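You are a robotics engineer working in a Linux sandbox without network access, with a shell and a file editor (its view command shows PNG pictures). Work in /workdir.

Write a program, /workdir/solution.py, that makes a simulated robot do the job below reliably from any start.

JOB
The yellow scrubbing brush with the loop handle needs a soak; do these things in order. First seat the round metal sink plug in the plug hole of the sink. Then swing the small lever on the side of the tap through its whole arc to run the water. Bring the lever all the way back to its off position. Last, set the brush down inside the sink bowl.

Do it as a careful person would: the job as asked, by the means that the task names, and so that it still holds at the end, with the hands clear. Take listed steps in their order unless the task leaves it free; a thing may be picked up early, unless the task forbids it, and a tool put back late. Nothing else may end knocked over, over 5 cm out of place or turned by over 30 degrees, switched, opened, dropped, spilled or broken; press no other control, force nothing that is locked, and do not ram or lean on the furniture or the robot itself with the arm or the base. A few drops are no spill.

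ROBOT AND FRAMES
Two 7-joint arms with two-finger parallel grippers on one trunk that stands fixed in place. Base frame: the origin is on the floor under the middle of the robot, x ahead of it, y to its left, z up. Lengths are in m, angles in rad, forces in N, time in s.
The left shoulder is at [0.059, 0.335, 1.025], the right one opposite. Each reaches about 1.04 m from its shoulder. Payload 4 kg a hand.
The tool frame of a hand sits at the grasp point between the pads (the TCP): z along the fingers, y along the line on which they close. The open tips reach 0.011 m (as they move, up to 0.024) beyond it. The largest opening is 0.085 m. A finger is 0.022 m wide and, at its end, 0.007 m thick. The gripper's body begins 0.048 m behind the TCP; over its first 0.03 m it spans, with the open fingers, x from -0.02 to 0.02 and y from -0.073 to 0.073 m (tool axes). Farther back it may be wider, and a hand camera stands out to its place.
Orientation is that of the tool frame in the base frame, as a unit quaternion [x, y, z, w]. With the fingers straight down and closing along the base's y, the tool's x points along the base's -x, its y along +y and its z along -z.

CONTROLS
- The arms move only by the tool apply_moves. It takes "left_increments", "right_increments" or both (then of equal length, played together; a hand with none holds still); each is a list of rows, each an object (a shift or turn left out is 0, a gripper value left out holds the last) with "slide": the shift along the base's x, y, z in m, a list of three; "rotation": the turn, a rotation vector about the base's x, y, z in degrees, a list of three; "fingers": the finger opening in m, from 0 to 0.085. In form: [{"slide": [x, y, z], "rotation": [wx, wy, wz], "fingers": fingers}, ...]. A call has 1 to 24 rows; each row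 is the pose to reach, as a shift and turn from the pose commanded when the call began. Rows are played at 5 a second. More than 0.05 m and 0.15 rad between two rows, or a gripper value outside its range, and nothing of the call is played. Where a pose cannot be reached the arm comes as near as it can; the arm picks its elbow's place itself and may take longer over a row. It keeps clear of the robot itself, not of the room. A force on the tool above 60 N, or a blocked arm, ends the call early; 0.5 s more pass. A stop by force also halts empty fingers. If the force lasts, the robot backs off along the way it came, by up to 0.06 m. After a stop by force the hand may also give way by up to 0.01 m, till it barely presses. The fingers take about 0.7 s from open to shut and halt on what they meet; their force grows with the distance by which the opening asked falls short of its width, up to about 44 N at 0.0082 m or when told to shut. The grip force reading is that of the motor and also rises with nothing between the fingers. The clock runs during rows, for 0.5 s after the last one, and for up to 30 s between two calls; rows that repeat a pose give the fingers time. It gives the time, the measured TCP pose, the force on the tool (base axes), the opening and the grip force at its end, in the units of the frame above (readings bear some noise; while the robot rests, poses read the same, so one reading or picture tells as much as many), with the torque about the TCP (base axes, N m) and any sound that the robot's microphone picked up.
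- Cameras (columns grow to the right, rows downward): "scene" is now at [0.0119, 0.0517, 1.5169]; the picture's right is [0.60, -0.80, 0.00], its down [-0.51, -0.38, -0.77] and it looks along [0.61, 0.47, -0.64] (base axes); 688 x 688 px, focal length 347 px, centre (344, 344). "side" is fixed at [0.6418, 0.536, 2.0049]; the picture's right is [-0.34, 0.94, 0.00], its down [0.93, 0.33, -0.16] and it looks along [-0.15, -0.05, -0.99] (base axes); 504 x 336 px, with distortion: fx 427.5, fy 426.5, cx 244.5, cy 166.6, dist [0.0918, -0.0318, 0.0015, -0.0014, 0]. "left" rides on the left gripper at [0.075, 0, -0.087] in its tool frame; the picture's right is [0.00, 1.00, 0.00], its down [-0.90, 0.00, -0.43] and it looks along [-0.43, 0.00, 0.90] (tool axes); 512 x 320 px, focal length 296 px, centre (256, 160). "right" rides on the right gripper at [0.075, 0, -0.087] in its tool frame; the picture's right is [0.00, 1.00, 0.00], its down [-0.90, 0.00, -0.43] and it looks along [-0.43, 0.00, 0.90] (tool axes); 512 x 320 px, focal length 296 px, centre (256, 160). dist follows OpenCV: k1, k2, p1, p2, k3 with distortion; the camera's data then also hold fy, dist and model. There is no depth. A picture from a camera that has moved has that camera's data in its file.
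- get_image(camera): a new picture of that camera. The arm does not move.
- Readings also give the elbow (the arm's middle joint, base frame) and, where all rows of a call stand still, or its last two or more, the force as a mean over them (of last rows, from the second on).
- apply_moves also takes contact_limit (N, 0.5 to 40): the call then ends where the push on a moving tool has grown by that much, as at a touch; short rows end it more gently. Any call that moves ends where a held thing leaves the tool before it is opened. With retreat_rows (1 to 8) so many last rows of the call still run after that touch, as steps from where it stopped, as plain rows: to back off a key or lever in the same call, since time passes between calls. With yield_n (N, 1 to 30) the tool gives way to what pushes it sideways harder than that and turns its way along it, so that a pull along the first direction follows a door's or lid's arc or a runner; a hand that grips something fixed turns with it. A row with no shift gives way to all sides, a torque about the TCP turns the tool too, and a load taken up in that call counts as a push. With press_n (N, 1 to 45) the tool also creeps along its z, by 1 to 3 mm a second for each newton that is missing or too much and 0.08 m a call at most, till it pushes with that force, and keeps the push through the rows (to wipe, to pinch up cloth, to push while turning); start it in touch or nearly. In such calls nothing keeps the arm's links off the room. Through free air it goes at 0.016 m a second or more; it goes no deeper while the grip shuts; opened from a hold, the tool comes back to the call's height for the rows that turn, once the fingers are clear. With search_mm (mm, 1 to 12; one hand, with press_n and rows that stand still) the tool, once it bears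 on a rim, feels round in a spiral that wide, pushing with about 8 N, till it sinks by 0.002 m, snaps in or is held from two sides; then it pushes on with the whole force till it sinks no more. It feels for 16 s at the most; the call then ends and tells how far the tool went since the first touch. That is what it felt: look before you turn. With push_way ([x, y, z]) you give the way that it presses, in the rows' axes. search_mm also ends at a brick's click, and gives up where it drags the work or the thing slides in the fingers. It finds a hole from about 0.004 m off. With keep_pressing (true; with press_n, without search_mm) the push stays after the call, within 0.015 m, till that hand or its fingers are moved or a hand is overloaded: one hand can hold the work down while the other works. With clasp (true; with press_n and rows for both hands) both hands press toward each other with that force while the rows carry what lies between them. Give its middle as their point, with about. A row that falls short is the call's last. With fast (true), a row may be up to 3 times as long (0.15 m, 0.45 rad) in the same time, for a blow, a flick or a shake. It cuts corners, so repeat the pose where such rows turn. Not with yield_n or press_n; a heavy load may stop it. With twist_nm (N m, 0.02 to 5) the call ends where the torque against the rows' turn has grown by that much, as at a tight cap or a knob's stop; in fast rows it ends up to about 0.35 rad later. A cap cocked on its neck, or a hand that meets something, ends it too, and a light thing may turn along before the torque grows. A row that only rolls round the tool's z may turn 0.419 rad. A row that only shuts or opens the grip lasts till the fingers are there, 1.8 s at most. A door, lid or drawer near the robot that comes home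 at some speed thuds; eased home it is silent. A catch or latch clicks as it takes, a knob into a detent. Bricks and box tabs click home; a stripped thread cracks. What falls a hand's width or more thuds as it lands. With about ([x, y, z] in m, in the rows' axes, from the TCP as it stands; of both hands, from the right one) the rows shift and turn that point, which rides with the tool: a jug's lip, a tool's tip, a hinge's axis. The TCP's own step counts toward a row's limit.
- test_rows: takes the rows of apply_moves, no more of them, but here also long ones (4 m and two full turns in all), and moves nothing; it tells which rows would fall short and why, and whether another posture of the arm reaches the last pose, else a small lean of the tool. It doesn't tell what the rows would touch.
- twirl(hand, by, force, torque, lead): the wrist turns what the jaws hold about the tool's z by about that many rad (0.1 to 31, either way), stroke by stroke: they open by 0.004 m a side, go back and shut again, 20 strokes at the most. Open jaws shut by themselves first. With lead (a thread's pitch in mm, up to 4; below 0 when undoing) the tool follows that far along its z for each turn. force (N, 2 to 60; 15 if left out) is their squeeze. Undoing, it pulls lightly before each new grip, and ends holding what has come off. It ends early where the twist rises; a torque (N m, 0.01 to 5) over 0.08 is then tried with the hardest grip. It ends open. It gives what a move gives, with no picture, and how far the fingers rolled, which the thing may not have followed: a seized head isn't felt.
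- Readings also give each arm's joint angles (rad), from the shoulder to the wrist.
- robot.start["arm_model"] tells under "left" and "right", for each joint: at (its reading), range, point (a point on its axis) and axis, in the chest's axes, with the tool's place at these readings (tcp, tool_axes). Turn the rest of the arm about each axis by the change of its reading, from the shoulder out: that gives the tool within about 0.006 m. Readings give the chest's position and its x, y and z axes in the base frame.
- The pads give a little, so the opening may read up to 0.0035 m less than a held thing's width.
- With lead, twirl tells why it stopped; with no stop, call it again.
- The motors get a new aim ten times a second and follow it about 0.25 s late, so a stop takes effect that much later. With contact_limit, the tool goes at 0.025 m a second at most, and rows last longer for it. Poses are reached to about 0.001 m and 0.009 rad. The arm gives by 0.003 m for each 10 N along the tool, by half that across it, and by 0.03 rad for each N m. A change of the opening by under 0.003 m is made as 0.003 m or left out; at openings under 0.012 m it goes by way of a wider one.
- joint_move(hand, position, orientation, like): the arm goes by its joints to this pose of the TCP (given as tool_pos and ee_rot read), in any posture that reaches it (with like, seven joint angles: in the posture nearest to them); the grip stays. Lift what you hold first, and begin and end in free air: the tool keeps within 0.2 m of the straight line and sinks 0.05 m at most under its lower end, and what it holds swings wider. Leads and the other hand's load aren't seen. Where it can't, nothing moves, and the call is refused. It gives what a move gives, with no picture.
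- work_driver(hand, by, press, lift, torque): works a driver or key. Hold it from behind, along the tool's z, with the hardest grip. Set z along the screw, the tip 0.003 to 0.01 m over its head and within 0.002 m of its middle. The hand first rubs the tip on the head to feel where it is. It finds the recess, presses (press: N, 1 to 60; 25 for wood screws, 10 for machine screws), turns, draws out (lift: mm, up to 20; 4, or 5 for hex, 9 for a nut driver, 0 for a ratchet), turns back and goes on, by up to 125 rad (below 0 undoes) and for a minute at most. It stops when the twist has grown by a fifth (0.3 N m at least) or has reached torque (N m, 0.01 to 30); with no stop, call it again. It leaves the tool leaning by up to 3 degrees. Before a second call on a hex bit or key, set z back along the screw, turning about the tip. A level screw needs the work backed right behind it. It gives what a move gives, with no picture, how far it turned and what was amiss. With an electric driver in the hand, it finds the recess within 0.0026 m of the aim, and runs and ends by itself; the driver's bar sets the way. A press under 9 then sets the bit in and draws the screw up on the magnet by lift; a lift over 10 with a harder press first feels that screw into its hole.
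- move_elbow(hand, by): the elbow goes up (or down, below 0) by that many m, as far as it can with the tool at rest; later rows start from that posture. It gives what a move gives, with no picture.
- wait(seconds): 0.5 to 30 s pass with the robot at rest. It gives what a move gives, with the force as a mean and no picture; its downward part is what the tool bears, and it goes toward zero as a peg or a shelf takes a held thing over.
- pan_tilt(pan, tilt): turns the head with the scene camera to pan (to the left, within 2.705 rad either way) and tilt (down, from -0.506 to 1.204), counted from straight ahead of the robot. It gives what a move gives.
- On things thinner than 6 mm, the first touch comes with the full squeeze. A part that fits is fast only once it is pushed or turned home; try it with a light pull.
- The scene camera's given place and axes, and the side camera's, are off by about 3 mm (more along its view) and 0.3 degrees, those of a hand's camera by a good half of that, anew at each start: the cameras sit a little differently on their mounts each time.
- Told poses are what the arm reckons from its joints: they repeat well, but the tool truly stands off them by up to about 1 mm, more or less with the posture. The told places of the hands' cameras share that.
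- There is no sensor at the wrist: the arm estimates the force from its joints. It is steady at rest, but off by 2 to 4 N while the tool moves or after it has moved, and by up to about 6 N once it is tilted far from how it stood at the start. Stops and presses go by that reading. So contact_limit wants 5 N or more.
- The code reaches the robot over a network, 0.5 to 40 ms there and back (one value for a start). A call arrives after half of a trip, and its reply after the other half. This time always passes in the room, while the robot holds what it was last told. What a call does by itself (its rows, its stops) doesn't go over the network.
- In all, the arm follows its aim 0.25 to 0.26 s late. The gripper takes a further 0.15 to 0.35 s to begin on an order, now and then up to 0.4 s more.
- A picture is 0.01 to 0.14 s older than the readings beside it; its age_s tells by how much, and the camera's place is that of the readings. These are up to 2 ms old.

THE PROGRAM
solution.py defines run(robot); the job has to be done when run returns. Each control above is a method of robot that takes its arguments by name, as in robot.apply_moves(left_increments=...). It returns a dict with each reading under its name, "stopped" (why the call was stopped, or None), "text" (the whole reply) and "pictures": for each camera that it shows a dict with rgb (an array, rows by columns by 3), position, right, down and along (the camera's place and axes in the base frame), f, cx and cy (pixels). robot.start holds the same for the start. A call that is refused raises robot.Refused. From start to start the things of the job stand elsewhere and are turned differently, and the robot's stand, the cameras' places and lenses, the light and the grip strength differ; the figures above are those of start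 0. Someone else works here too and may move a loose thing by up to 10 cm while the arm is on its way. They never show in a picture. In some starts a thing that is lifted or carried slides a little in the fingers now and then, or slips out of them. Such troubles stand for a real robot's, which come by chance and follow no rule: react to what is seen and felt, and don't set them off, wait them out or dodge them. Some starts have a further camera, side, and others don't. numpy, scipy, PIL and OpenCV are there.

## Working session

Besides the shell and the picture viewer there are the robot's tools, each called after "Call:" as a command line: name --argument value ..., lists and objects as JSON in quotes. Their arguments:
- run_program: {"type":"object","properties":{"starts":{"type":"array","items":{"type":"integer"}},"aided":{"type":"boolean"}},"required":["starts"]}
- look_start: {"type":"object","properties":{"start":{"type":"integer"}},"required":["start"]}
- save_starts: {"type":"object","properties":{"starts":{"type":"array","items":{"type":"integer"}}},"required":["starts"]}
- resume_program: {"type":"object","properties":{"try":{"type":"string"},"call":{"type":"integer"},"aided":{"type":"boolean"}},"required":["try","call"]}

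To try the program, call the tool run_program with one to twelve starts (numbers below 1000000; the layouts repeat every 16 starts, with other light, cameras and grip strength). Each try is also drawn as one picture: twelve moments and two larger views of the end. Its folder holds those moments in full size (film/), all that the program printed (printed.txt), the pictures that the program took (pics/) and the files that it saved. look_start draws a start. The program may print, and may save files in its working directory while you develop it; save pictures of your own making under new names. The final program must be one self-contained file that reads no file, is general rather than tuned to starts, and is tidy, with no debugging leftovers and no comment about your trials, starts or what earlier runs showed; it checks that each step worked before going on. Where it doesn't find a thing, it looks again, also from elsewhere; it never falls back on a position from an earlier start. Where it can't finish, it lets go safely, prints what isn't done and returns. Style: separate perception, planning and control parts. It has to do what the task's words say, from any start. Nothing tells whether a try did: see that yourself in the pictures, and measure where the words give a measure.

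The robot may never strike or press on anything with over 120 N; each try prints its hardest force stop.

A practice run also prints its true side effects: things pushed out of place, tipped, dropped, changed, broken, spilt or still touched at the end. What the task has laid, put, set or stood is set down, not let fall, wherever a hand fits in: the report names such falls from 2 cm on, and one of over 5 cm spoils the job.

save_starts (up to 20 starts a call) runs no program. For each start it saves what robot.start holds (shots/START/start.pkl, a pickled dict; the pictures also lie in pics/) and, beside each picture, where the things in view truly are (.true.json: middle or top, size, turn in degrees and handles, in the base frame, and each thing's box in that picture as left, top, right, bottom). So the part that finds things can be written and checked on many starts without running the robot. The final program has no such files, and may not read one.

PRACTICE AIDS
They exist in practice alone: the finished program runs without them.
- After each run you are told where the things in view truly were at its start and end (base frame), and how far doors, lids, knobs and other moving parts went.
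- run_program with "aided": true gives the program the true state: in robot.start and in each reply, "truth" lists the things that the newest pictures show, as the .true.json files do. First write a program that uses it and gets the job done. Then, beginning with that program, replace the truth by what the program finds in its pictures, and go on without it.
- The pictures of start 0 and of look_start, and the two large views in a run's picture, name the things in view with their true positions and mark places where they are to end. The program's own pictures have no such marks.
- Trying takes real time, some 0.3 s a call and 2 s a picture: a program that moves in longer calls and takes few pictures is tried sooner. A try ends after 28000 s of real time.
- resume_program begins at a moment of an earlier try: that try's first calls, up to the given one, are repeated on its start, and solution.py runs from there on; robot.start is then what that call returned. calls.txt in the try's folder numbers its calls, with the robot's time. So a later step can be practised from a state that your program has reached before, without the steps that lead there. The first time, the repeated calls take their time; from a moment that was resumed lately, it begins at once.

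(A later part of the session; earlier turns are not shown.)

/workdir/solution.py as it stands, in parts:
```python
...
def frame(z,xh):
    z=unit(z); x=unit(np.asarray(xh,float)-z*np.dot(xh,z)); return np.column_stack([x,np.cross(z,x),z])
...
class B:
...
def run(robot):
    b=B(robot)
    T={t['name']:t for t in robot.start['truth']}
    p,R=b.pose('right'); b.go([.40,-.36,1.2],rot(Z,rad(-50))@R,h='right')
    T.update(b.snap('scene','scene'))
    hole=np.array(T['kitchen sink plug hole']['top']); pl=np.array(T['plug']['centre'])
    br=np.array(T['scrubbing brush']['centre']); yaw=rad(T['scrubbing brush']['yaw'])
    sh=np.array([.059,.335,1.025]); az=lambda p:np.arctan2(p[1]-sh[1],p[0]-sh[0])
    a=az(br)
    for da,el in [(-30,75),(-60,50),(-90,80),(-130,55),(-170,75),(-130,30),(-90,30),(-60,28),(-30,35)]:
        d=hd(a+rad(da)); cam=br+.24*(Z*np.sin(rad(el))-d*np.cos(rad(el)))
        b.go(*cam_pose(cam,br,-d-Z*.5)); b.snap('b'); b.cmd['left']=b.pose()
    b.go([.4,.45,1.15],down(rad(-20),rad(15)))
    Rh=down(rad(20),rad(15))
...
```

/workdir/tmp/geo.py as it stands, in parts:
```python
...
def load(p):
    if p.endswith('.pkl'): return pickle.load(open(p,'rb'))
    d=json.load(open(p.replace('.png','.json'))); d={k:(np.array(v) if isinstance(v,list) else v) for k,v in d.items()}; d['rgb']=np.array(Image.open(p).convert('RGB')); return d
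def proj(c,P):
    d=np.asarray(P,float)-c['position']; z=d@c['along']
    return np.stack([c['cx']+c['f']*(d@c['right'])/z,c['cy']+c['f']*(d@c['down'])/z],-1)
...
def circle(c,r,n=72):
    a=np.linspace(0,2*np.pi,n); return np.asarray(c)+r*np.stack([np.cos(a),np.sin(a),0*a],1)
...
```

View /workdir/tmp/a.png

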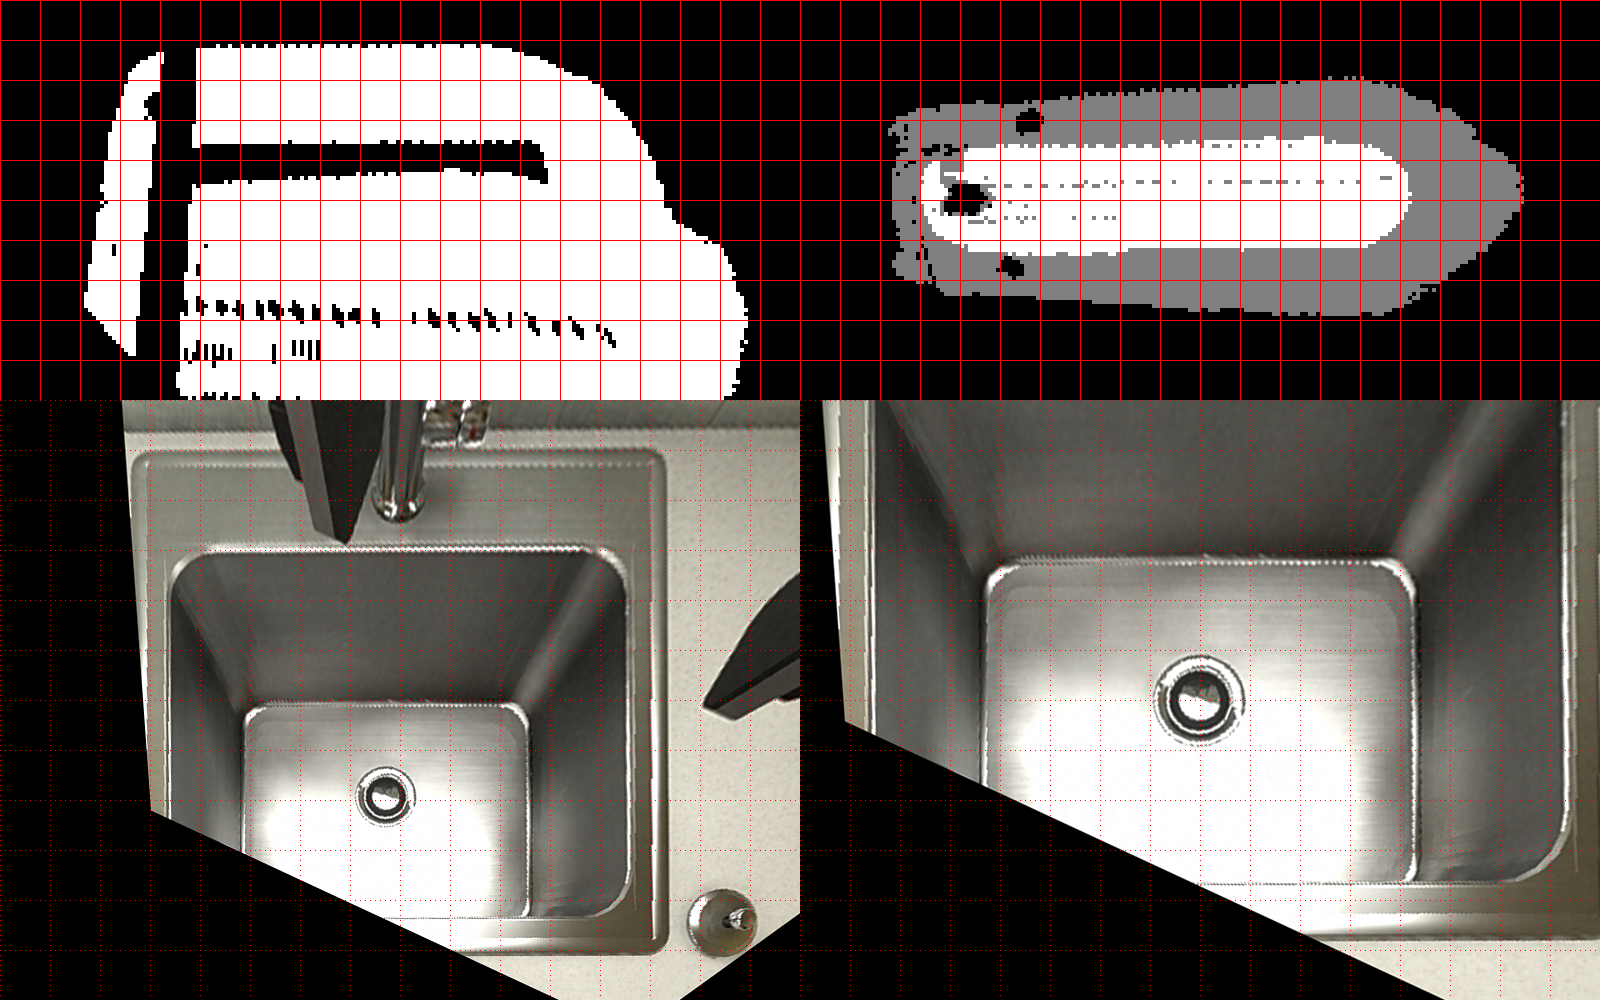

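```bash
cd /workdir; mkdir -p src
cat > src/1_geometry.py <<'E'
"""Plug the sink, run the tap, shut it again and set the scrubbing brush in the bowl.

The parts, in order: geometry, the shapes of the things and of the hand, perception, planning,
control, and the job that ties them together. The left arm does the work.
"""
import itertools
from collections import namedtuple

import cv2
import numpy as np
from scipy.spatial.transform import Rotation

# ======================================================================================
# Geometry
# ======================================================================================

X, Y, UP = np.eye(3)
rad = np.radians


class Trouble(Exception):
    """A step could not be carried out."""


class Pose(namedtuple("Pose", "p R")):
    """A place and an orientation in the base frame."""

    def at(self, local):
        return self.p + np.asarray(local, float) @ self.R.T

    def local(self, points):
        return (np.asarray(points, float) - self.p) @ self.R

    def shifted(self, by):
        return Pose(self.p + by, self.R)

    def backed(self, distance):
        return self.shifted(-distance * self.R[:, 2])

    def times(self, other):
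        return Pose(self.at(other.p), self.R @ other.R)

    def inverse(self):
        return Pose(-self.p @ self.R, self.R.T)


def length(v):
    return np.linalg.norm(v, axis=-1)


def unit(v):
    v = np.asarray(v, float)
    return v / np.maximum(length(v), 1e-9)[..., None]


def turn(axis, angle):
    """The rotation matrix, or matrices, about a unit axis."""
    return Rotation.from_rotvec(np.multiply.outer(angle, axis)).as_matrix()


def rotation_vector(matrix):
    return Rotation.from_matrix(matrix).as_rotvec()


def heading(angle):
    return np.stack([np.cos(angle), np.sin(angle), 0 * angle], -1)


def bearing(v):
    return np.arctan2(v[..., 1], v[..., 0])


def axes_from(z, x_hint):
    z = unit(z)
    x = unit(x_hint - z * (x_hint @ z))
    return np.column_stack([x, np.cross(z, x), z])


def grid(*axes):
    return np.stack(np.meshgrid(*axes, indexing="ij"), -1).reshape(-1, len(axes))


def polyline(corners, spacing):
    """Evenly spaced points along a chain of corners, and the chain's direction at each."""
    corners = np.asarray(corners, float)
    steps = np.diff(corners, axis=0)
    run = np.concatenate([[0], np.cumsum(length(steps))])
    count = max(1, round(run[-1] / spacing))
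    where = (np.arange(count) + 0.5) * run[-1] / count
    piece = np.searchsorted(run, where) - 1
    tangents = unit(steps[piece])
    return corners[piece] + tangents * (where - run[piece])[:, None], tangents


def climb(score, start, steps, rounds=4):
    """Pattern search for the nearest peak; score takes a batch of parameter rows."""
    best, steps = np.array(start, float), np.array(steps, float)
    free = np.eye(len(best))[steps > 0]
    pairs = [a + s * b for a, b in itertools.combinations(free, 2) for s in (1, -1)]
    moves = np.array(list(free) + pairs)
    moves = np.vstack([np.zeros(len(best)), moves, -moves])
    for _ in range(rounds):
        for _ in range(12):
            values = score(best + moves * steps)
            winner = int(np.argmax(values))
            if winner == 0:
                break
            best += moves[winner] * steps
        steps /= 2
    return best, float(values[winner])


E
cat > src/2_shapes.py <<'E'
# ======================================================================================
# Shapes. Sizes only: where the things stand is found in the pictures.
# ======================================================================================

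# An outline is a set of points with a direction each. A point with a radius lies on the axis
# of a round part and stands for the silhouette that far to one side of it.
Outline = namedtuple("Outline", "points tangents radii")


def joined(*outlines):
    return Outline(*(np.concatenate(column) for column in zip(*outlines)))


def edge(corners, spacing):
    points, tangents = polyline(corners, spacing)
    return Outline(points, tangents, np.zeros(len(points)))


def tube(corners, radius, spacing):
    points, tangents, ones = edge(corners, spacing)
    return joined(*(Outline(points, tangents, ones + side * radius) for side in (1, -1)))


def ring(radius, height, count):
    around = np.arange(count) * 2 * np.pi / count
    return Outline(radius * heading(around) + height * UP, heading(around + np.pi / 2), np.zeros(count))


def ball(centre, radius, count):
    _, tangents, zeros = ring(radius, 0, count)
    return Outline(np.tile(centre, (count, 1)), tangents, zeros + radius)


def rounded_box(half_width, front, back, corner, height):
    """The corners of a closed rounded rectangle, beginning at its front right."""
    centres = [(half_width - corner, front + corner), (half_width - corner, back - corner),
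               (corner - half_width, back - corner), (corner - half_width, front + corner)]
    arcs = [np.array([x, y, height]) + corner * heading(rad(np.linspace(-90, 0, 5) + 90 * i))
            for i, (x, y) in enumerate(centres)]
    return np.vstack(arcs + [arcs[0][:1]])


# The sink's frame: origin in the middle of the plug hole, x to the right, y towards the wall.
USUAL_WORKTOP_HEIGHT = 0.9
BOWL_DEPTH = 0.170
BOWL_HALF_WIDTH, BOWL_FRONT, BOWL_BACK, BOWL_CORNER = 0.217, -0.204, 0.142, 0.04
WORKTOP_FRONT, WALL = -0.345, 0.275
SINK_OUTLINE = joined(
    edge(rounded_box(0.268, -0.254, 0.250, 0.02, BOWL_DEPTH + 0.001), 0.025),
    edge(rounded_box(0.230, -0.218, 0.150, 0.04, BOWL_DEPTH + 0.003), 0.02),
    edge(rounded_box(0.218, BOWL_FRONT, 0.143, 0.035, 0.002)[4:16], 0.025))
DRAIN_OUTLINE = joined(ring(0.046, 0.002, 40), ring(0.031, 0.001, 40), ring(0.0205, 0.001, 24))
FLANGE_OUTLINE = ring(0.046, 0.002, 60)

# The tap's frame: origin where its upright axis meets the lever's axis, axes as the sink's.
TAP_ON_SINK = np.array([0, 0.205, 0.222])
TAP_OUTLINE = joined(
    tube([[0, 0, -0.038], [0, 0, 0.022]], 0.0195, 0.006),
    tube([[0, 0, 0.042], [0, 0, 0.19]], 0.011, 0.008),
    tube([[0.024, 0, 0], [0.066, 0, 0]], 0.0165, 0.005),
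    ring(0.025, -0.046, 16))
SPOUT_AXIS = np.array([[0, 0.095 * (np.cos(a) - 1), 0.205 + 0.095 * np.sin(a)]
                       for a in rad(np.linspace(0, 180, 13))] + [[0, -0.19, 0.15]])
SPOUT_OUTLINE = tube(SPOUT_AXIS, 0.011, 0.01)
LEVER_FOOT, LEVER_TIP = np.array([0.0585, 0, 0.018]), np.array([0.066, 0, 0.102])
LEVER_OUTLINE = tube([LEVER_FOOT, LEVER_TIP], 0.0046, 0.003)

# The plug's frame: origin in the middle of its underside.
PLUG_RADIUS = 0.034
KNOB = np.array([0, 0, 0.022])
PLUG_RIM = ring(PLUG_RADIUS, 0.002, 48)
PLUG_OUTLINE = joined(PLUG_RIM, ring(0.0275, 0.0055, 24), ball(KNOB, 0.0095, 16))

# The brush's frame: origin under its middle, x towards its nose.
BRUSH_PLAN = np.array([[-0.078, 0.016], [-0.072, 0.023], [0.036, 0.030], [0.052, 0.027],
                       [0.078, 0.007], [0.081, 0.0]])
BRUSH_HANDLE = np.array([[-0.056, 0, 0.040], [-0.057, 0, 0.063], [-0.046, 0, 0.0735],
                         [0.026, 0, 0.0735], [0.041, 0, 0.063], [0.048, 0, 0.040]])
HANDLE_RADII = np.array([0.011, 0.0135, 0.011])
BRUSH_GRIP = np.array([-0.006, 0, 0.0735])


def brush_parts():
    """The corners of the convex parts that make up the yellow body."""
    plate = np.array([[x, side * y, z] for x, y in BRUSH_PLAN for side in (1, -1) for z in (0.022, 0.037)])
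    section = HANDLE_RADII * unit([c for c in itertools.product((-1, 0, 1), repeat=3) if any(c)])
    return [plate] + [np.vstack([a + section, b + section]) for a, b in zip(BRUSH_HANDLE, BRUSH_HANDLE[1:])]


BRUSH_PARTS = brush_parts()

# Bodies for clearance: rows of x, y, z, radius.
PLUG_BODY = np.array([[*(0.026 * heading(a) + 0.008 * UP), 0.008] for a in rad(np.arange(0, 360, 45))]
                     + [[*KNOB, 0.01]])
BRUSH_BODY = np.array([[x, y, z, 0.018] for x in np.linspace(-0.063, 0.063, 6) for y in (-0.013, 0.013)
                       for z in (0.018, 0.03)] + [[x, 0, 0.07, 0.015] for x in np.linspace(-0.055, 0.04, 6)])

UPPER_ARM, FOREARM, WRIST_TO_TCP = 0.421, 0.314, 0.31
HAND_CAMERA, HAND_CAMERA_SLANT = np.array([0.075, 0, -0.087]), np.arcsin(0.43)


def finger_body(opening):
    pad = opening / 2 + 0.006
    tip = 0.0235 - 0.0125 * (opening / 0.085) ** 2
    return np.array([[x, side * y, z, r] for side in (1, -1) for x, y, z, r in (
        (0.005, pad, tip - 0.006, 0.007), (-0.005, pad, tip - 0.006, 0.007), (0, pad + 0.002, tip - 0.02, 0.012),
        (0, pad + 0.004, tip - 0.034, 0.014), (0, pad + 0.01, tip - 0.05, 0.02),
        (0, 0.035 + opening / 5, -0.058, 0.023))])


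def hand_body(opening):
    return np.vstack([finger_body(opening), [
        [0, 0, -0.09, 0.044], [0, 0, -0.135, 0.047], [0, 0, -0.18, 0.048], [0, 0, -0.225, 0.048],
        [0, 0, -0.265, 0.058], [0, 0, -0.31, 0.068], [0.08, 0, -0.098, 0.035], [0.05, 0, -0.115, 0.025],
        [0.06, 0.026, -0.163, 0.03], [0.06, -0.026, -0.163, 0.03]]])


def arm_body(shoulder, elbow, wrist):
    share = np.linspace(0, 1, 6)[:, None]
    centres = np.vstack([shoulder + (elbow - shoulder) * share[2:], elbow + (wrist - elbow) * share[1:-1]])
    return np.column_stack([centres, np.full(len(centres), 0.065)])


def placed(body, pose):
    return np.column_stack([pose.at(body[:, :3]), body[:, 3]])


E
cat > src/3_perception.py <<'E'
# ======================================================================================
# Perception
# ======================================================================================

class Picture:
    """One camera picture, with the parts that the robot's own body hides marked as unseen."""

    def __init__(self, shot, own_body=()):
        self.rgb = np.ascontiguousarray(shot["rgb"], np.uint8)
        self.camera = Pose(np.array(shot["position"], float),
                           np.column_stack([shot["right"], shot["down"], shot["along"]]))
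        self.focal = float(shot["f"])
        self.centre = np.array([shot["cx"], shot["cy"]], float) - 0.5
        self.seen = np.zeros(self.rgb.shape[:2], np.uint8)
        self.seen[2:-2, 2:-2] = 1
        self._hide(own_body)
        self._edges = {}
        self._yellow = None

    def _hide(self, spheres):
        rows, columns = np.indices(self.seen.shape)
        rays = self.rays(np.stack([columns, rows], -1)).astype(np.float32)
        for *centre, radius in spheres:
            towards = centre - self.camera.p
            if length(towards) > 1.2 * radius:
                self.seen[rays @ towards.astype(np.float32) > np.sqrt(towards @ towards - radius ** 2)] = 0

    def project(self, points):
        local = self.camera.local(points)
        return self.centre + self.focal * local[..., :2] / np.maximum(local[..., 2:], 1e-3)

    def rays(self, pixels):
        flat = (np.asarray(pixels, float) - self.centre) / self.focal
        return unit(np.concatenate([flat, np.ones_like(flat[..., :1])], -1) @ self.camera.R.T)

    def on_level(self, pixels, height):
        """Where the rays through these pixels meet a level plane."""
        rays = self.rays(pixels)
        return self.camera.p + rays * (height - self.camera.p[2]) / np.minimum(rays[..., 2:], -1e-3)

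    def pixel_size(self, point):
        return length(point - self.camera.p) / self.focal

    @staticmethod
    def read(image, pixels):
        """An image's values at these pixels, zero outside of it."""
        flat = np.clip(pixels, -1e4, 1e4).astype(np.float32).reshape(-1, 2)
        padded = np.pad(flat, ((0, -len(flat) % 512), (0, 0))).reshape(-1, 512, 2)
        values = cv2.remap(image, padded, None, cv2.INTER_LINEAR).reshape((-1,) + image.shape[2:])
        return values[:len(flat)].reshape(pixels.shape[:-1] + image.shape[2:])

    def sees(self, points):
        return self.read(self.seen, self.project(points)) > 0

    def edges(self, blur):
        """Per pixel: the edge direction as a doubled angle, weighted by clarity, and whether it is seen."""
        if 0 not in self._edges:
            grey = cv2.GaussianBlur(self.rgb.mean(2, dtype=np.float32), (0, 0), 0.7)
            gx, gy = cv2.Sobel(grey, -1, 1, 0) / 8, cv2.Sobel(grey, -1, 0, 1) / 8
            energy = gx * gx + gy * gy
            grain = max(1.5, 6 * np.percentile(energy, 50))
            weight = self.seen / (0.5 * energy + 0.5 * cv2.GaussianBlur(energy, (0, 0), 2.5) + grain)
            self._edges[0] = np.dstack([(gx * gx - gy * gy) * weight, 2 * gx * gy * weight]).astype(np.float32)
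        if blur not in self._edges:
            self._edges[blur] = cv2.GaussianBlur(self._edges[0], (0, 0), blur)
        return np.dstack([self._edges[blur], self.seen])

    def yellow(self):
        """Per pixel: how surely it has the brush's strong yellow, from 0 to 1."""
        if self._yellow is None:
            rgb = cv2.GaussianBlur(self.rgb.astype(np.float32), (0, 0), 0.7)
            low, high = rgb.min(2), rgb.max(2)
            pale = (low > 0.62 * high) & (high > 70) & (high < 250) & (self.seen > 0)
            if pale.sum() > 500:
                white = np.median(rgb[pale] / high[pale, None], 0)
                rgb = rgb / white
            red, green, blue = np.moveaxis(rgb + 4, 2, 0)
            strength = np.clip(((red - blue) / red - 0.42) / 0.16, 0, 1)
            hue = (green - blue) / np.maximum(red - blue, 1)
            self._yellow = (strength * np.clip((0.36 - np.abs(hue - 0.76)) / 0.1, 0, 1)
                            * np.clip((red - 25) / 20, 0, 1)).astype(np.float32)
        return self._yellow


def outline_match(pictures, outline, places, turns, blur):
    """How well the pictures' edges follow an outline, for a batch of poses: near 0 by chance, about 1 at best."""
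    points = places[:, None] + outline.points @ np.swapaxes(turns, -1, -2)
    tangents = np.broadcast_to(outline.tangents @ np.swapaxes(turns, -1, -2), points.shape)
    total, count = 0, 0
    for picture in pictures:
        contour = points
        if outline.radii.any():
            contour = points + outline.radii[:, None] * unit(np.cross(tangents, points - picture.camera.p))
        pixels = picture.project(contour)
        dx, dy = np.moveaxis(unit(picture.project(contour + 1e-3 * tangents) - pixels), -1, 0)
        a, b, seen = np.moveaxis(picture.read(picture.edges(blur), pixels), -1, 0)
        total = total + (seen * (a * (dy * dy - dx * dx) - 2 * b * dx * dy)).sum(-1)
        count = count + seen.sum(-1)
    return total / np.maximum(count, 0.5 * len(pictures) * len(outline.points))


def pose_rows(rows):
    """Places and orientations from rows of x, y, z, yaw, pitch, roll."""
    return rows[:, :3], Rotation.from_euler("ZYX", rows[:, 3:6]).as_matrix()


def row_of(pose):
    return np.concatenate([pose.p, Rotation.from_matrix(pose.R).as_euler("ZYX")])


def pose_of(row):
    places, turns = pose_rows(np.array([row]))
    return Pose(places[0], turns[0])


def fit_outline(pictures, outline, pose, free, blurs=(3, 1.5, 0.7)):
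    """Move a pose till the outline lies on the edges; free holds 1 for each of x, y, z, yaw, pitch, roll that may change."""
    row = row_of(pose)
    pixel = min(picture.pixel_size(pose.p) for picture in pictures)
    size = length(outline.points).max()
    scale = np.array(free) * pixel * np.array([1, 1, 1, 1 / size, 1 / size, 1 / size])
    for blur in blurs:
        row, match = climb(lambda rows: outline_match(pictures, outline, *pose_rows(rows), blur),
                           row, scale * blur, rounds=3)
    return pose_of(row), match


def best_places(pictures, outline, places, orientation, blur, count, apart):
    """The few distinct places among many at which an outline matches best."""
    values = np.concatenate([outline_match(pictures, outline, places[i:i + 2000], orientation, blur)
                             for i in range(0, len(places), 2000)] or [np.zeros(0)])
    found = []
    while len(found) < count and len(values) and values.max() > 0:
        found.append(places[np.argmax(values)])
        values[length(places - found[-1]) < apart] = 0
    return found


def level_patch(centre, reach, spacing):
    side = np.arange(-reach, reach + 1e-6, spacing)
    return centre + grid(side, side, [0.0])


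def room_direction(picture, height):
    """The direction, within a quarter turn, in which the long level edges of the room run."""
    lines = cv2.createLineSegmentDetector().detect(cv2.cvtColor(picture.rgb, cv2.COLOR_RGB2GRAY))[0]
    if lines is None:
        return 0.0
    pixels = lines.reshape(-1, 2, 2)
    ends = picture.on_level(pixels, height)
    near = (length(ends - picture.camera.p).max(1) < 1.6) & picture.sees(ends.mean(1))
    weights = near * length(pixels[:, 1] - pixels[:, 0])
    angles = rad(np.arange(0, 90, 0.5))
    votes = np.exp(60 * (np.cos(4 * (bearing(ends[:, 1] - ends[:, 0]) - angles[:, None])) - 1)) @ weights
    return angles[np.argmax(votes)]


WHOLE_SINK = joined(SINK_OUTLINE, ring(0.046, 0.002, 16), ring(0.031, 0.001, 16),
                    TAP_OUTLINE._replace(points=TAP_OUTLINE.points + TAP_ON_SINK))


def find_sink(picture):
    """The sink's pose from one overview picture, or None."""
    square = room_direction(picture, USUAL_WORKTOP_HEIGHT)
    places = level_patch((USUAL_WORKTOP_HEIGHT - BOWL_DEPTH) * UP, 1.3, 0.012)
    places = places[(length(places[:, :2]) > 0.4) & (length(places[:, :2]) < 1.3) & picture.sees(places)]
    fits = []
    for yaw in square + rad([0, 90, 180, 270]):
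        orientation = turn(UP, yaw)
        facing = places[unit(places * [1, 1, 0]) @ orientation[:, 1] > 0.5]
        for place in best_places([picture], SINK_OUTLINE, facing, orientation, 3, 3, 0.04):
            fits.append(fit_outline([picture], WHOLE_SINK, Pose(place, orientation), (1, 1, 1, 1, 0, 0)))
    pose, match = max(fits, key=lambda fit: fit[1], default=(None, 0))
    return pose, match


def refine_sink(pictures, sink):
    return fit_outline(pictures, WHOLE_SINK, sink, (1, 1, 1, 1, 0, 0), (6, 3, 1.5, 0.7))


def find_drain(pictures, near):
    """The open plug hole's pose close to where it is expected."""
    places = best_places(pictures, DRAIN_OUTLINE, level_patch(near.p, 0.016, 0.001), near.R, 1.5, 3, 0.003)
    fits = [fit_outline(pictures, DRAIN_OUTLINE, Pose(place, near.R), (1, 1, 1, 0, 0, 0), (1.5, 0.7))
            for place in places]
    return max(fits, key=lambda fit: fit[1], default=(None, 0))


def find_tap(pictures, near):
    places = best_places(pictures, TAP_OUTLINE, level_patch(near.p, 0.008, 0.001), near.R, 1.5, 3, 0.003)
    fits = [fit_outline(pictures, TAP_OUTLINE, Pose(place, near.R), (1, 1, 1, 0, 0, 0), (1.5, 0.7))
            for place in places]
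    return max(fits, key=lambda fit: fit[1], default=(None, 0))


def find_swing(pictures, outline, tap, axis, angles):
    """The angle by which a part of the tap stands turned about one of the tap's axes."""
    values = outline_match(pictures, outline, np.tile(tap.p, (len(angles), 1)), tap.R @ turn(axis, angles), 1)
    return angles[np.argmax(values)], values.max()


E
cat > tmp/dev.py <<'E'
import sys,glob,json,pickle,time,os
import numpy as np
from PIL import Image
_src=''.join(open(f).read() for f in sorted(glob.glob('/workdir/src/[1-6]_*.py')))
exec(compile(_src,'solution','exec'))
def shot(p):
    d=json.load(open(p.replace('.png','.json'))); d['rgb']=np.array(Image.open(p).convert('RGB')); return d
def tool_of(d):
    C=np.column_stack([d['right'],d['down'],d['along']]); M=np.column_stack([[0,1,0],[-.903,0,-.43],[-.43,0,.903]])
    R=Rotation.from_matrix(C@M.T).as_matrix(); return Pose(np.array(d['position'])-R@HAND_CAMERA,R)
def hand_pic(p,opening=.085):
    d=shot(p); return Picture(d,placed(finger_body(opening),tool_of(d)))
def truth(s):
    T={}
    for f in sorted(glob.glob(f'/workdir/shots/{s%16}/pics/*.true.json')):
        for t in json.load(open(f))['things']: T[t['name']]=t
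    return T
def true_sink(s): return Pose(np.array(truth(s)['kitchen sink plug hole']['top']),turn(UP,rad(-45)))
def draw(pic,items,k=2,crop=None,dim=True):
    im=pic.rgb.copy()
    if dim: im[pic.seen==0]=im[pic.seen==0]//2+np.array([0,0,90],'u1')
    x0,y0,x1,y1=crop or (0,0,im.shape[1],im.shape[0])
    im=cv2.warpAffine(im,np.array([[k,0,(-x0+.5)*k-.5],[0,k,(-y0+.5)*k-.5]],float),(int((x1-x0)*k),int((y1-y0)*k)),flags=cv2.INTER_CUBIC)
    for o,pose,col in items:
        P=pose.at(o.points); P=P+o.radii[:,None]*unit(np.cross(o.tangents@pose.R.T,P-pic.camera.p))
        for q in (pic.project(P)-[x0,y0]+.5)*k: cv2.circle(im,(int(q[0]),int(q[1])),1,col,-1)
    return im
def around(pic,P,half):
    q=pic.project(P).astype(int); return (q[0]-half,q[1]-half,q[0]+half,q[1]+half)
def sheet(ims,cols,name='/workdir/tmp/a.png'):
    w=max(i.shape[1] for i in ims);h=max(i.shape[0] for i in ims)
    M=np.zeros((h*((len(ims)+cols-1)//cols),w*cols,3),'u1')
    for k,i in enumerate(ims): M[k//cols*h:k//cols*h+i.shape[0],k%cols*w:k%cols*w+i.shape[1]]=i
    Image.fromarray(M).save(name)
def mm(v): return np.round(np.array(v)*1000,1)
E
cat > tmp/t1.py <<'E'
exec(open('/workdir/tmp/dev.py').read())
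for s in range(16):
    pic=Picture(shot(f'shots/{s}/pics/000_scene.png')); t=time.time()
    pose,m=find_sink(pic); T=true_sink(s)
    print(s,round(m,2),mm(T.local(pose.p)),np.degrees(row_of(pose)[3]).round(1),round(time.time()-t,1))
T=true_sink(0); tap=Pose(T.at(TAP_ON_SINK),T.R)
pics=[hand_pic(f) for f in ['runs/002_start0/pics/023_left.png','runs/002_start0/pics/025_left.png','runs/002_start0/pics/031_left.png','runs/004_start0/pics/033_left.png']]
tp,m=find_tap(pics,tap); print(mm(tap.local(tp.p)),m)
a,m=find_swing(pics,SPOUT_OUTLINE,tp,UP,rad(np.arange(-90,90,.5))); print(np.degrees(a),m)
b,m=find_swing(pics,LEVER_OUTLINE,tp,X,rad(np.arange(-20,70,.5))); print(np.degrees(b),m)
sheet([draw(p,[(TAP_OUTLINE,tp,(255,0,0)),(SINK_OUTLINE,T,(0,255,0)),(LEVER_OUTLINE,tp,(255,0,255)),(SPOUT_OUTLINE,Pose(tp.p,tp.R@turn(UP,rad(20))),(0,255,255))],1.5) for p in pics],2)
E
python3 tmp/t1.py
```

```text
0 0.48 [  6.1  -2.5 -11.4] -44.8 1.3
1 0.51 [-0.4  7.8 -5.8] -44.8 1.2
2 0.54 [ 1.2  6.1 -2.6] -45.0 1.1
3 0.5 [ 3.6  0.2 -7.7] -45.0 1.1
4 0.46 [-10.4   6.7 -10.7] -44.0 1.2
5 0.54 [  4.8   7.3 -10.2] -44.8 1.1
6 0.44 [ 4.7 -3.1 -9. ] -45.1 1.3
7 0.53 [ 2.6  4.1 -7.4] -44.9 1.1
8 0.56 [-2.8  2.9 -2.8] -44.8 1.1
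9 0.54 [-2.9  2.2 -4.2] -44.6 1.4
10 0.52 [ 3.8  9.  -6.9] -44.5 1.3
11 0.5 [ 1.1  5.7 -9.5] -45.4 1.1
12 0.4 [-829.1  -18.3   23.6] 38.5 1.4
13 0.56 [-8.6  0.3 -2.9] -44.3 1.2
14 0.51 [ 3.6  8.2 -3.1] -45.0 1.1
15 0.52 [-1.8  2.5 -3.9] -44.1 1.2
[-0.9  1.3 -5.5] 0.5153145875088384
19.5 0.28328877452057966
0.5 0.6207418365632321
```

View /workdir/tmp/a.png

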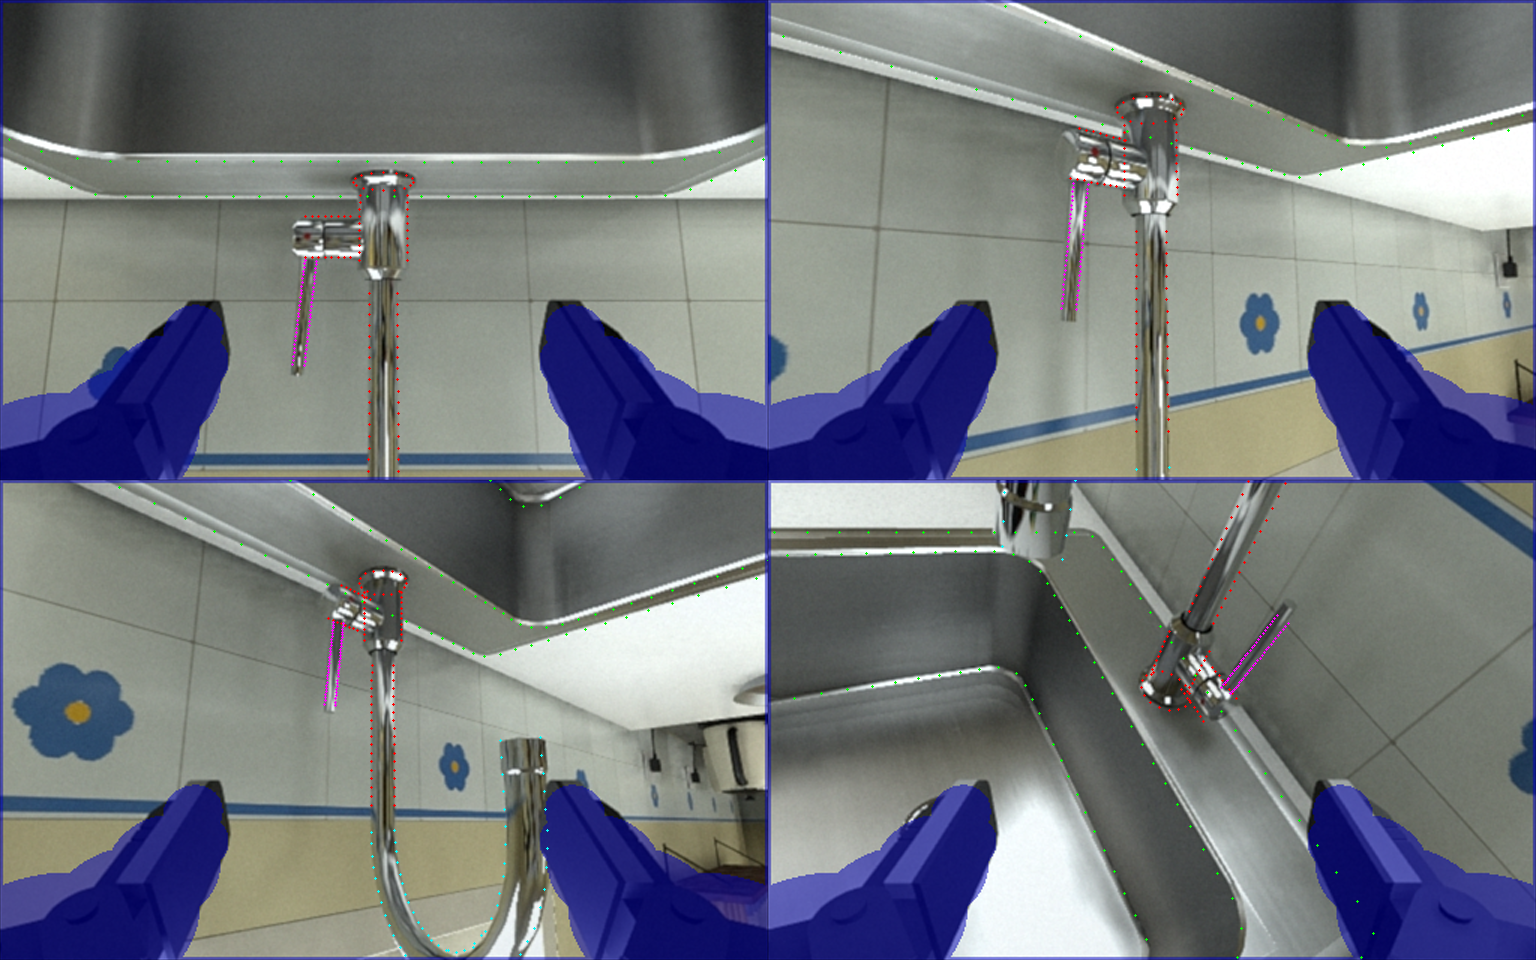

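```bash
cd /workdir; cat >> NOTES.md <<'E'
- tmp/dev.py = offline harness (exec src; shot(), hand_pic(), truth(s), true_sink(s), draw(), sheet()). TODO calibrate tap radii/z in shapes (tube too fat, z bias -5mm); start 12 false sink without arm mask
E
python3 - <<'E'
s=open('src/3_perception.py').read()
s=s[:s.index('def find_tap')]+'''def find_tap(pictures, near):
    """The tap's pose close to where the sink's pose puts it."""
    places = best_places(pictures, TAP_OUTLINE, level_patch(near.p, 0.012, 0.001), near.R, 1.5, 3, 0.003)
    fits = [fit_outline(pictures, TAP_OUTLINE, Pose(place, near.R), (1, 1, 0, 0, 0, 0), (1.5, 0.7))
            for place in places]
    return max(fits, key=lambda fit: fit[1], default=(None, 0))


def find_swing(pictures, outline, tap, axis, angles):
    """The angle by which a part of the tap stands turned about one of the tap's axes."""
    values = outline_match(pictures, outline, np.tile(tap.p, (len(angles), 1)), tap.R @ turn(axis, angles), 1)
    return angles[np.argmax(values)], values.max()


def find_spout(pictures, tap):
    return find_swing(pictures, SPOUT_OUTLINE, tap, UP, rad(np.arange(-80, 80, 0.5)))


def find_lever(pictures, tap):
    return find_swing(pictures, LEVER_OUTLINE, tap, X, rad(np.arange(-15, 75, 0.25)))


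def bowl_margin(local):
    """How far points of the sink's frame lie inside the bowl's walls; below 0 outside."""
    half = np.array([BOWL_HALF_WIDTH, (BOWL_BACK - BOWL_FRONT) / 2]) - BOWL_CORNER
    beyond = np.abs(local[..., :2] - [0, (BOWL_BACK + BOWL_FRONT) / 2]) - half
    return BOWL_CORNER - length(np.maximum(beyond, 0)) - np.minimum(beyond.max(-1), 0)


def resting_places(picture, sink, stride, above=0.0):
    """Per surface, the worktop and the bowl's floor: the pixels that show it, and the places under them."""
    rows, columns = picture.seen.shape
    pixels = grid(np.arange(0, columns, stride), np.arange(0, rows, stride))
    pixels = pixels[picture.seen[pixels[:, 1], pixels[:, 0]] > 0]
    for level in (BOWL_DEPTH, 0.0):
        places = picture.on_level(pixels, sink.p[2] + level + above) - above * UP
        local = sink.local(places)
        on_worktop = (local[:, 1] > WORKTOP_FRONT) & (local[:, 1] < WALL) & (length(places[:, :2]) < 1.15)
        valid = on_worktop & (bowl_margin(local) < 0) if level else bowl_margin(local) > 0.015
        yield pixels[valid], places[valid]


def plug_likeness(picture, pose):
    """The plug's outline should match, with no yellow on it and no second ring around it."""
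    match, second_ring = (outline_match([picture], outline, pose.p[None], pose.R, 1)[0]
                          for outline in (PLUG_OUTLINE, FLANGE_OUTLINE))
    yellow = picture.read(picture.yellow(), picture.project(pose.at(0.8 * PLUG_RIM.points))).mean()
    return match - max(0, second_ring) - yellow


def find_plugs(picture, sink):
    """Poses at which the plug may lie, each with its likeness, the best first."""
    fine = picture.pixel_size(sink.p) > 0.0018
    fits = []
    for _, places in resting_places(picture, sink, 2 if fine else 3):
        for place in best_places([picture], PLUG_OUTLINE, places, np.eye(3), 1.5 if fine else 3, 6, 0.012):
            pose, _ = fit_outline([picture], PLUG_OUTLINE, Pose(place, np.eye(3)), (1, 1, 0, 0, 0, 0))
            fits.append((pose, plug_likeness(picture, pose)))
    return sorted(fits, key=lambda fit: -fit[1])


def track_plug(pictures, near, reach=0.008):
    """The plug's pose close to where it is expected, lying or in the hand."""
    places = best_places(pictures, PLUG_OUTLINE, level_patch(near.p, reach, 0.001), near.R, 3, 3, 0.003)
    fits = [fit_outline(pictures, PLUG_OUTLINE, Pose(place, near.R), (1, 1, 1, 0, 0, 0)) for place in places]
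    return max(fits, key=lambda fit: fit[1], default=(None, 0))


def brush_match(picture, pose):
    """The share of yellow within the brush's silhouette, less that in a band around it."""
    if picture.camera.local(pose.at(BRUSH_GRIP))[2] < 0.06:
        return 0.0
    hulls = [picture.project(pose.at(part)) for part in BRUSH_PARTS]
    band = int(np.clip(0.01 / picture.pixel_size(pose.p), 3, 16))
    corners = np.vstack(hulls)
    left, top = np.maximum(corners.min(0) - band, 0).astype(int)
    right, bottom = np.minimum(corners.max(0) + band + 2, picture.seen.shape[::-1]).astype(int)
    if right - left < 4 or bottom - top < 4:
        return 0.0
    inside = np.zeros((bottom - top, right - left), np.uint8)
    for hull in hulls:
        cv2.fillConvexPoly(inside, cv2.convexHull(np.int32((hull - [left, top]) * 16)), 1, cv2.LINE_8, 4)
    around = cv2.dilate(inside, np.ones((2 * band + 1, 2 * band + 1), np.uint8)) - inside
    seen, yellow = picture.seen[top:bottom, left:right], picture.yellow()[top:bottom, left:right]
    whole = cv2.contourArea(cv2.convexHull(np.float32(corners)))
    shown = min(1, cv2.countNonZero(inside & seen) / (0.4 * whole))
    return shown * (cv2.mean(yellow, inside & seen)[0] - cv2.mean(yellow, around & seen)[0])


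def resting_brush(x, y, yaw, roll, level):
    """The brush's pose with the middle of its body over x, y and its lowest point on a level."""
    orientation = turn(UP, yaw) @ turn(X, roll)
    place = np.array([x, y, 0]) - orientation @ BRUSH_MIDDLE
    place[2] = level - (BRUSH_CORNERS @ orientation[2]).min()
    return Pose(place, orientation)


def fit_resting_brush(pictures, x, y, yaw, roll, level):
    def score(rows):
        poses = [resting_brush(*row, level) for row in rows]
        return [np.mean([brush_match(picture, pose) for picture in pictures]) for pose in poses]

    row, match = climb(score, (x, y, yaw, roll), (0.008, 0.008, 0.12, 0.12 if roll else 0), rounds=4)
    return resting_brush(*row, level), match - (0.04 if roll else 0)


def find_brushes(picture, sink):
    """Poses in which the brush may stand or lie, each with its match, the best first."""
    guesses = []
    for pixels, places in resting_places(picture, sink, 3, above=BRUSH_MIDDLE[2]):
        if not len(places):
            continue
        width = np.clip(0.02 / picture.pixel_size(places[len(places) // 2]), 4, 25)
        values = picture.read(cv2.GaussianBlur(picture.yellow() * picture.seen, (0, 0), width), pixels)
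        for _ in range(4):
            if values.max() < 0.2:
                break
            x, y, level = place = places[np.argmax(values)]
            values[length(places - place) < 0.045] = 0
            for yaw, roll in itertools.product(rad(np.arange(0, 360, 20)), (0, BRUSH_LYING, -BRUSH_LYING)):
                guesses.append((brush_match(picture, resting_brush(x, y, yaw, roll, level)), x, y, yaw, roll, level))
    guesses.sort(reverse=True)
    standing = [guess for guess in guesses if not guess[4]][:3]
    standing += [(m, x, y, yaw + np.pi, roll, level) for m, x, y, yaw, roll, level in standing[:1]]
    lying = [guess for guess in guesses if guess[4]][:3]
    return sorted((fit_resting_brush([picture], *guess[1:]) for guess in standing + lying), key=lambda fit: -fit[1])


def track_brush(pictures, near):
    """The brush's pose close to where it is expected, in any attitude."""
    def pose_from(row):
        orientation = near.R @ Rotation.from_rotvec(row[3:]).as_matrix()
        return Pose(near.at(BRUSH_GRIP + row[:3]) - orientation @ BRUSH_GRIP, orientation)

    def score(rows):
        return [np.mean([brush_match(picture, pose_from(row)) for picture in pictures])
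                - 0.5 * length(row[:3]) - 0.02 * length(row[3:]) for row in rows]

    row, match = climb(score, np.zeros(6), [0.004] * 3 + [0.08] * 3, rounds=3)
    return pose_from(row), match


'''
open('src/3_perception.py','w').write(s)
s=open('src/2_shapes.py').read()
s=s.replace('''BRUSH_GRIP = np.array([-0.006, 0, 0.0735])
''','''BRUSH_GRIP = np.array([-0.006, 0, 0.0735])
BRUSH_MIDDLE = np.array([0, 0, 0.045])
BRUSH_LYING = rad(108)
''').replace('''BRUSH_PARTS = brush_parts()
''','''BRUSH_PARTS = brush_parts()
BRUSH_CORNERS = np.vstack(BRUSH_PARTS + [BRUSH_PARTS[0] * [1, 1, 0]])
''').replace("LEVER_OUTLINE =","LEVER_GRIP = np.array([0.0645, 0, 0.085])\nLEVER_OUTLINE =")
open('src/2_shapes.py','w').write(s)
E
cat > src/4_planning.py <<'E'
# ======================================================================================
# Planning
# ======================================================================================

STRAIGHT_DOWN = axes_from(-UP, -X)
ROW_SHIFT, ROW_TURN = 0.045, 0.12
GOOD_GAP = 0.03
CARRY_HEIGHT = 0.04
NOTHING = np.zeros((0, 4))

# Turned as it is held: the tool's pose in the frame of the thing, and the opening to come with.
Grasp = namedtuple("Grasp", "hold opening")


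def pointing_down(yaw, tilt):
    """Fingers down, the camera on the side opposite to yaw, the fingers leaning towards yaw."""
    return turn(UP, yaw) @ turn(Y, -tilt) @ STRAIGHT_DOWN


def yaw_and_lean(orientation):
    """Split a tool orientation into a turn about the vertical and a lean that follows it."""
    axis = np.cross(-UP, orientation[:, 2])
    lean = unit(axis) * np.arctan2(length(axis), -orientation[2, 2])
    yaw = bearing(-(Rotation.from_rotvec(-lean).as_matrix() @ orientation)[:, 0])
    return yaw, turn(UP, -yaw) @ lean


def straight(start, goal, spacing=ROW_SHIFT):
    """Rows along a line, turning the short way."""
    shift, swing = goal.p - start.p, rotation_vector(goal.R @ start.R.T)
    count = int(max(1, np.ceil(length(shift) / spacing), np.ceil(length(swing) / ROW_TURN)))
    return [Pose(start.p + shift * share, Rotation.from_rotvec(swing * share).as_matrix() @ start.R)
            for share in np.arange(1, count + 1) / count]


def lever_pose(tap, angle, orientation):
    return Pose(tap.at(turn(X, angle) @ LEVER_GRIP), orientation)


def lever_angle(tap, point):
    _, y, z = tap.local(point)
    return np.arctan2(-y, z)


class Planner:
    """Chooses grasps, places and routes that the arm can reach and that keep it off the kitchen."""

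    def __init__(self, shoulder):
        self.shoulder = shoulder
        self.sink = self.tap = None
        self.spout = NOTHING
        self.things = {}

    def set_sink(self, sink, tap, spout_angle):
        self.sink, self.tap = sink, tap
        axis = polyline(np.vstack([[0, 0, -0.05], SPOUT_AXIS]), 0.02)[0]
        self.spout = placed(np.column_stack([axis, np.full(len(axis), 0.016)]),
                            Pose(tap.p, tap.R @ turn(UP, spout_angle)))

    def posture(self, pose):
        """With the elbow up: its place, the wrist's, the last joint's angle, and the ease (below 0: too near a limit)."""
        wrist = pose.backed(WRIST_TO_TCP).p
        span, out = length(wrist - self.shoulder), unit(wrist - self.shoulder)
        above = unit(UP - out * out[2])
        along = min(UPPER_ARM, (UPPER_ARM ** 2 - FOREARM ** 2 + span ** 2) / (2 * span))
        elbow = self.shoulder + along * out + np.sqrt(UPPER_ARM ** 2 - along ** 2) * above
        forearm, (_, y, z) = unit(wrist - elbow), pose.R.T
        hinge = unit(np.cross(forearm, z))
        bend = np.arccos(np.clip(forearm @ z, -1, 1))
        twist = np.arccos(np.clip(np.cross(above, out) @ hinge, -1, 1))
        roll = np.arctan2(np.cross(hinge, y) @ z, hinge @ y) % (2 * np.pi) - np.pi
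        ease = min((0.71 - span) * 10, (span - 0.28) * 10, 1.9 - bend, 2 * (bend - 0.25), 2.3 - twist, 2.85 - abs(roll))
        return elbow, wrist, roll, ease

    def gap(self, spheres):
        """The least distance from these spheres to the worktop, the bowl, the wall, the tap and the known things."""
        local = self.sink.local(spheres[:, :3])
        beside = np.maximum(bowl_margin(local), WORKTOP_FRONT - local[:, 1])
        over = local[:, 2] - BOWL_DEPTH - 0.003
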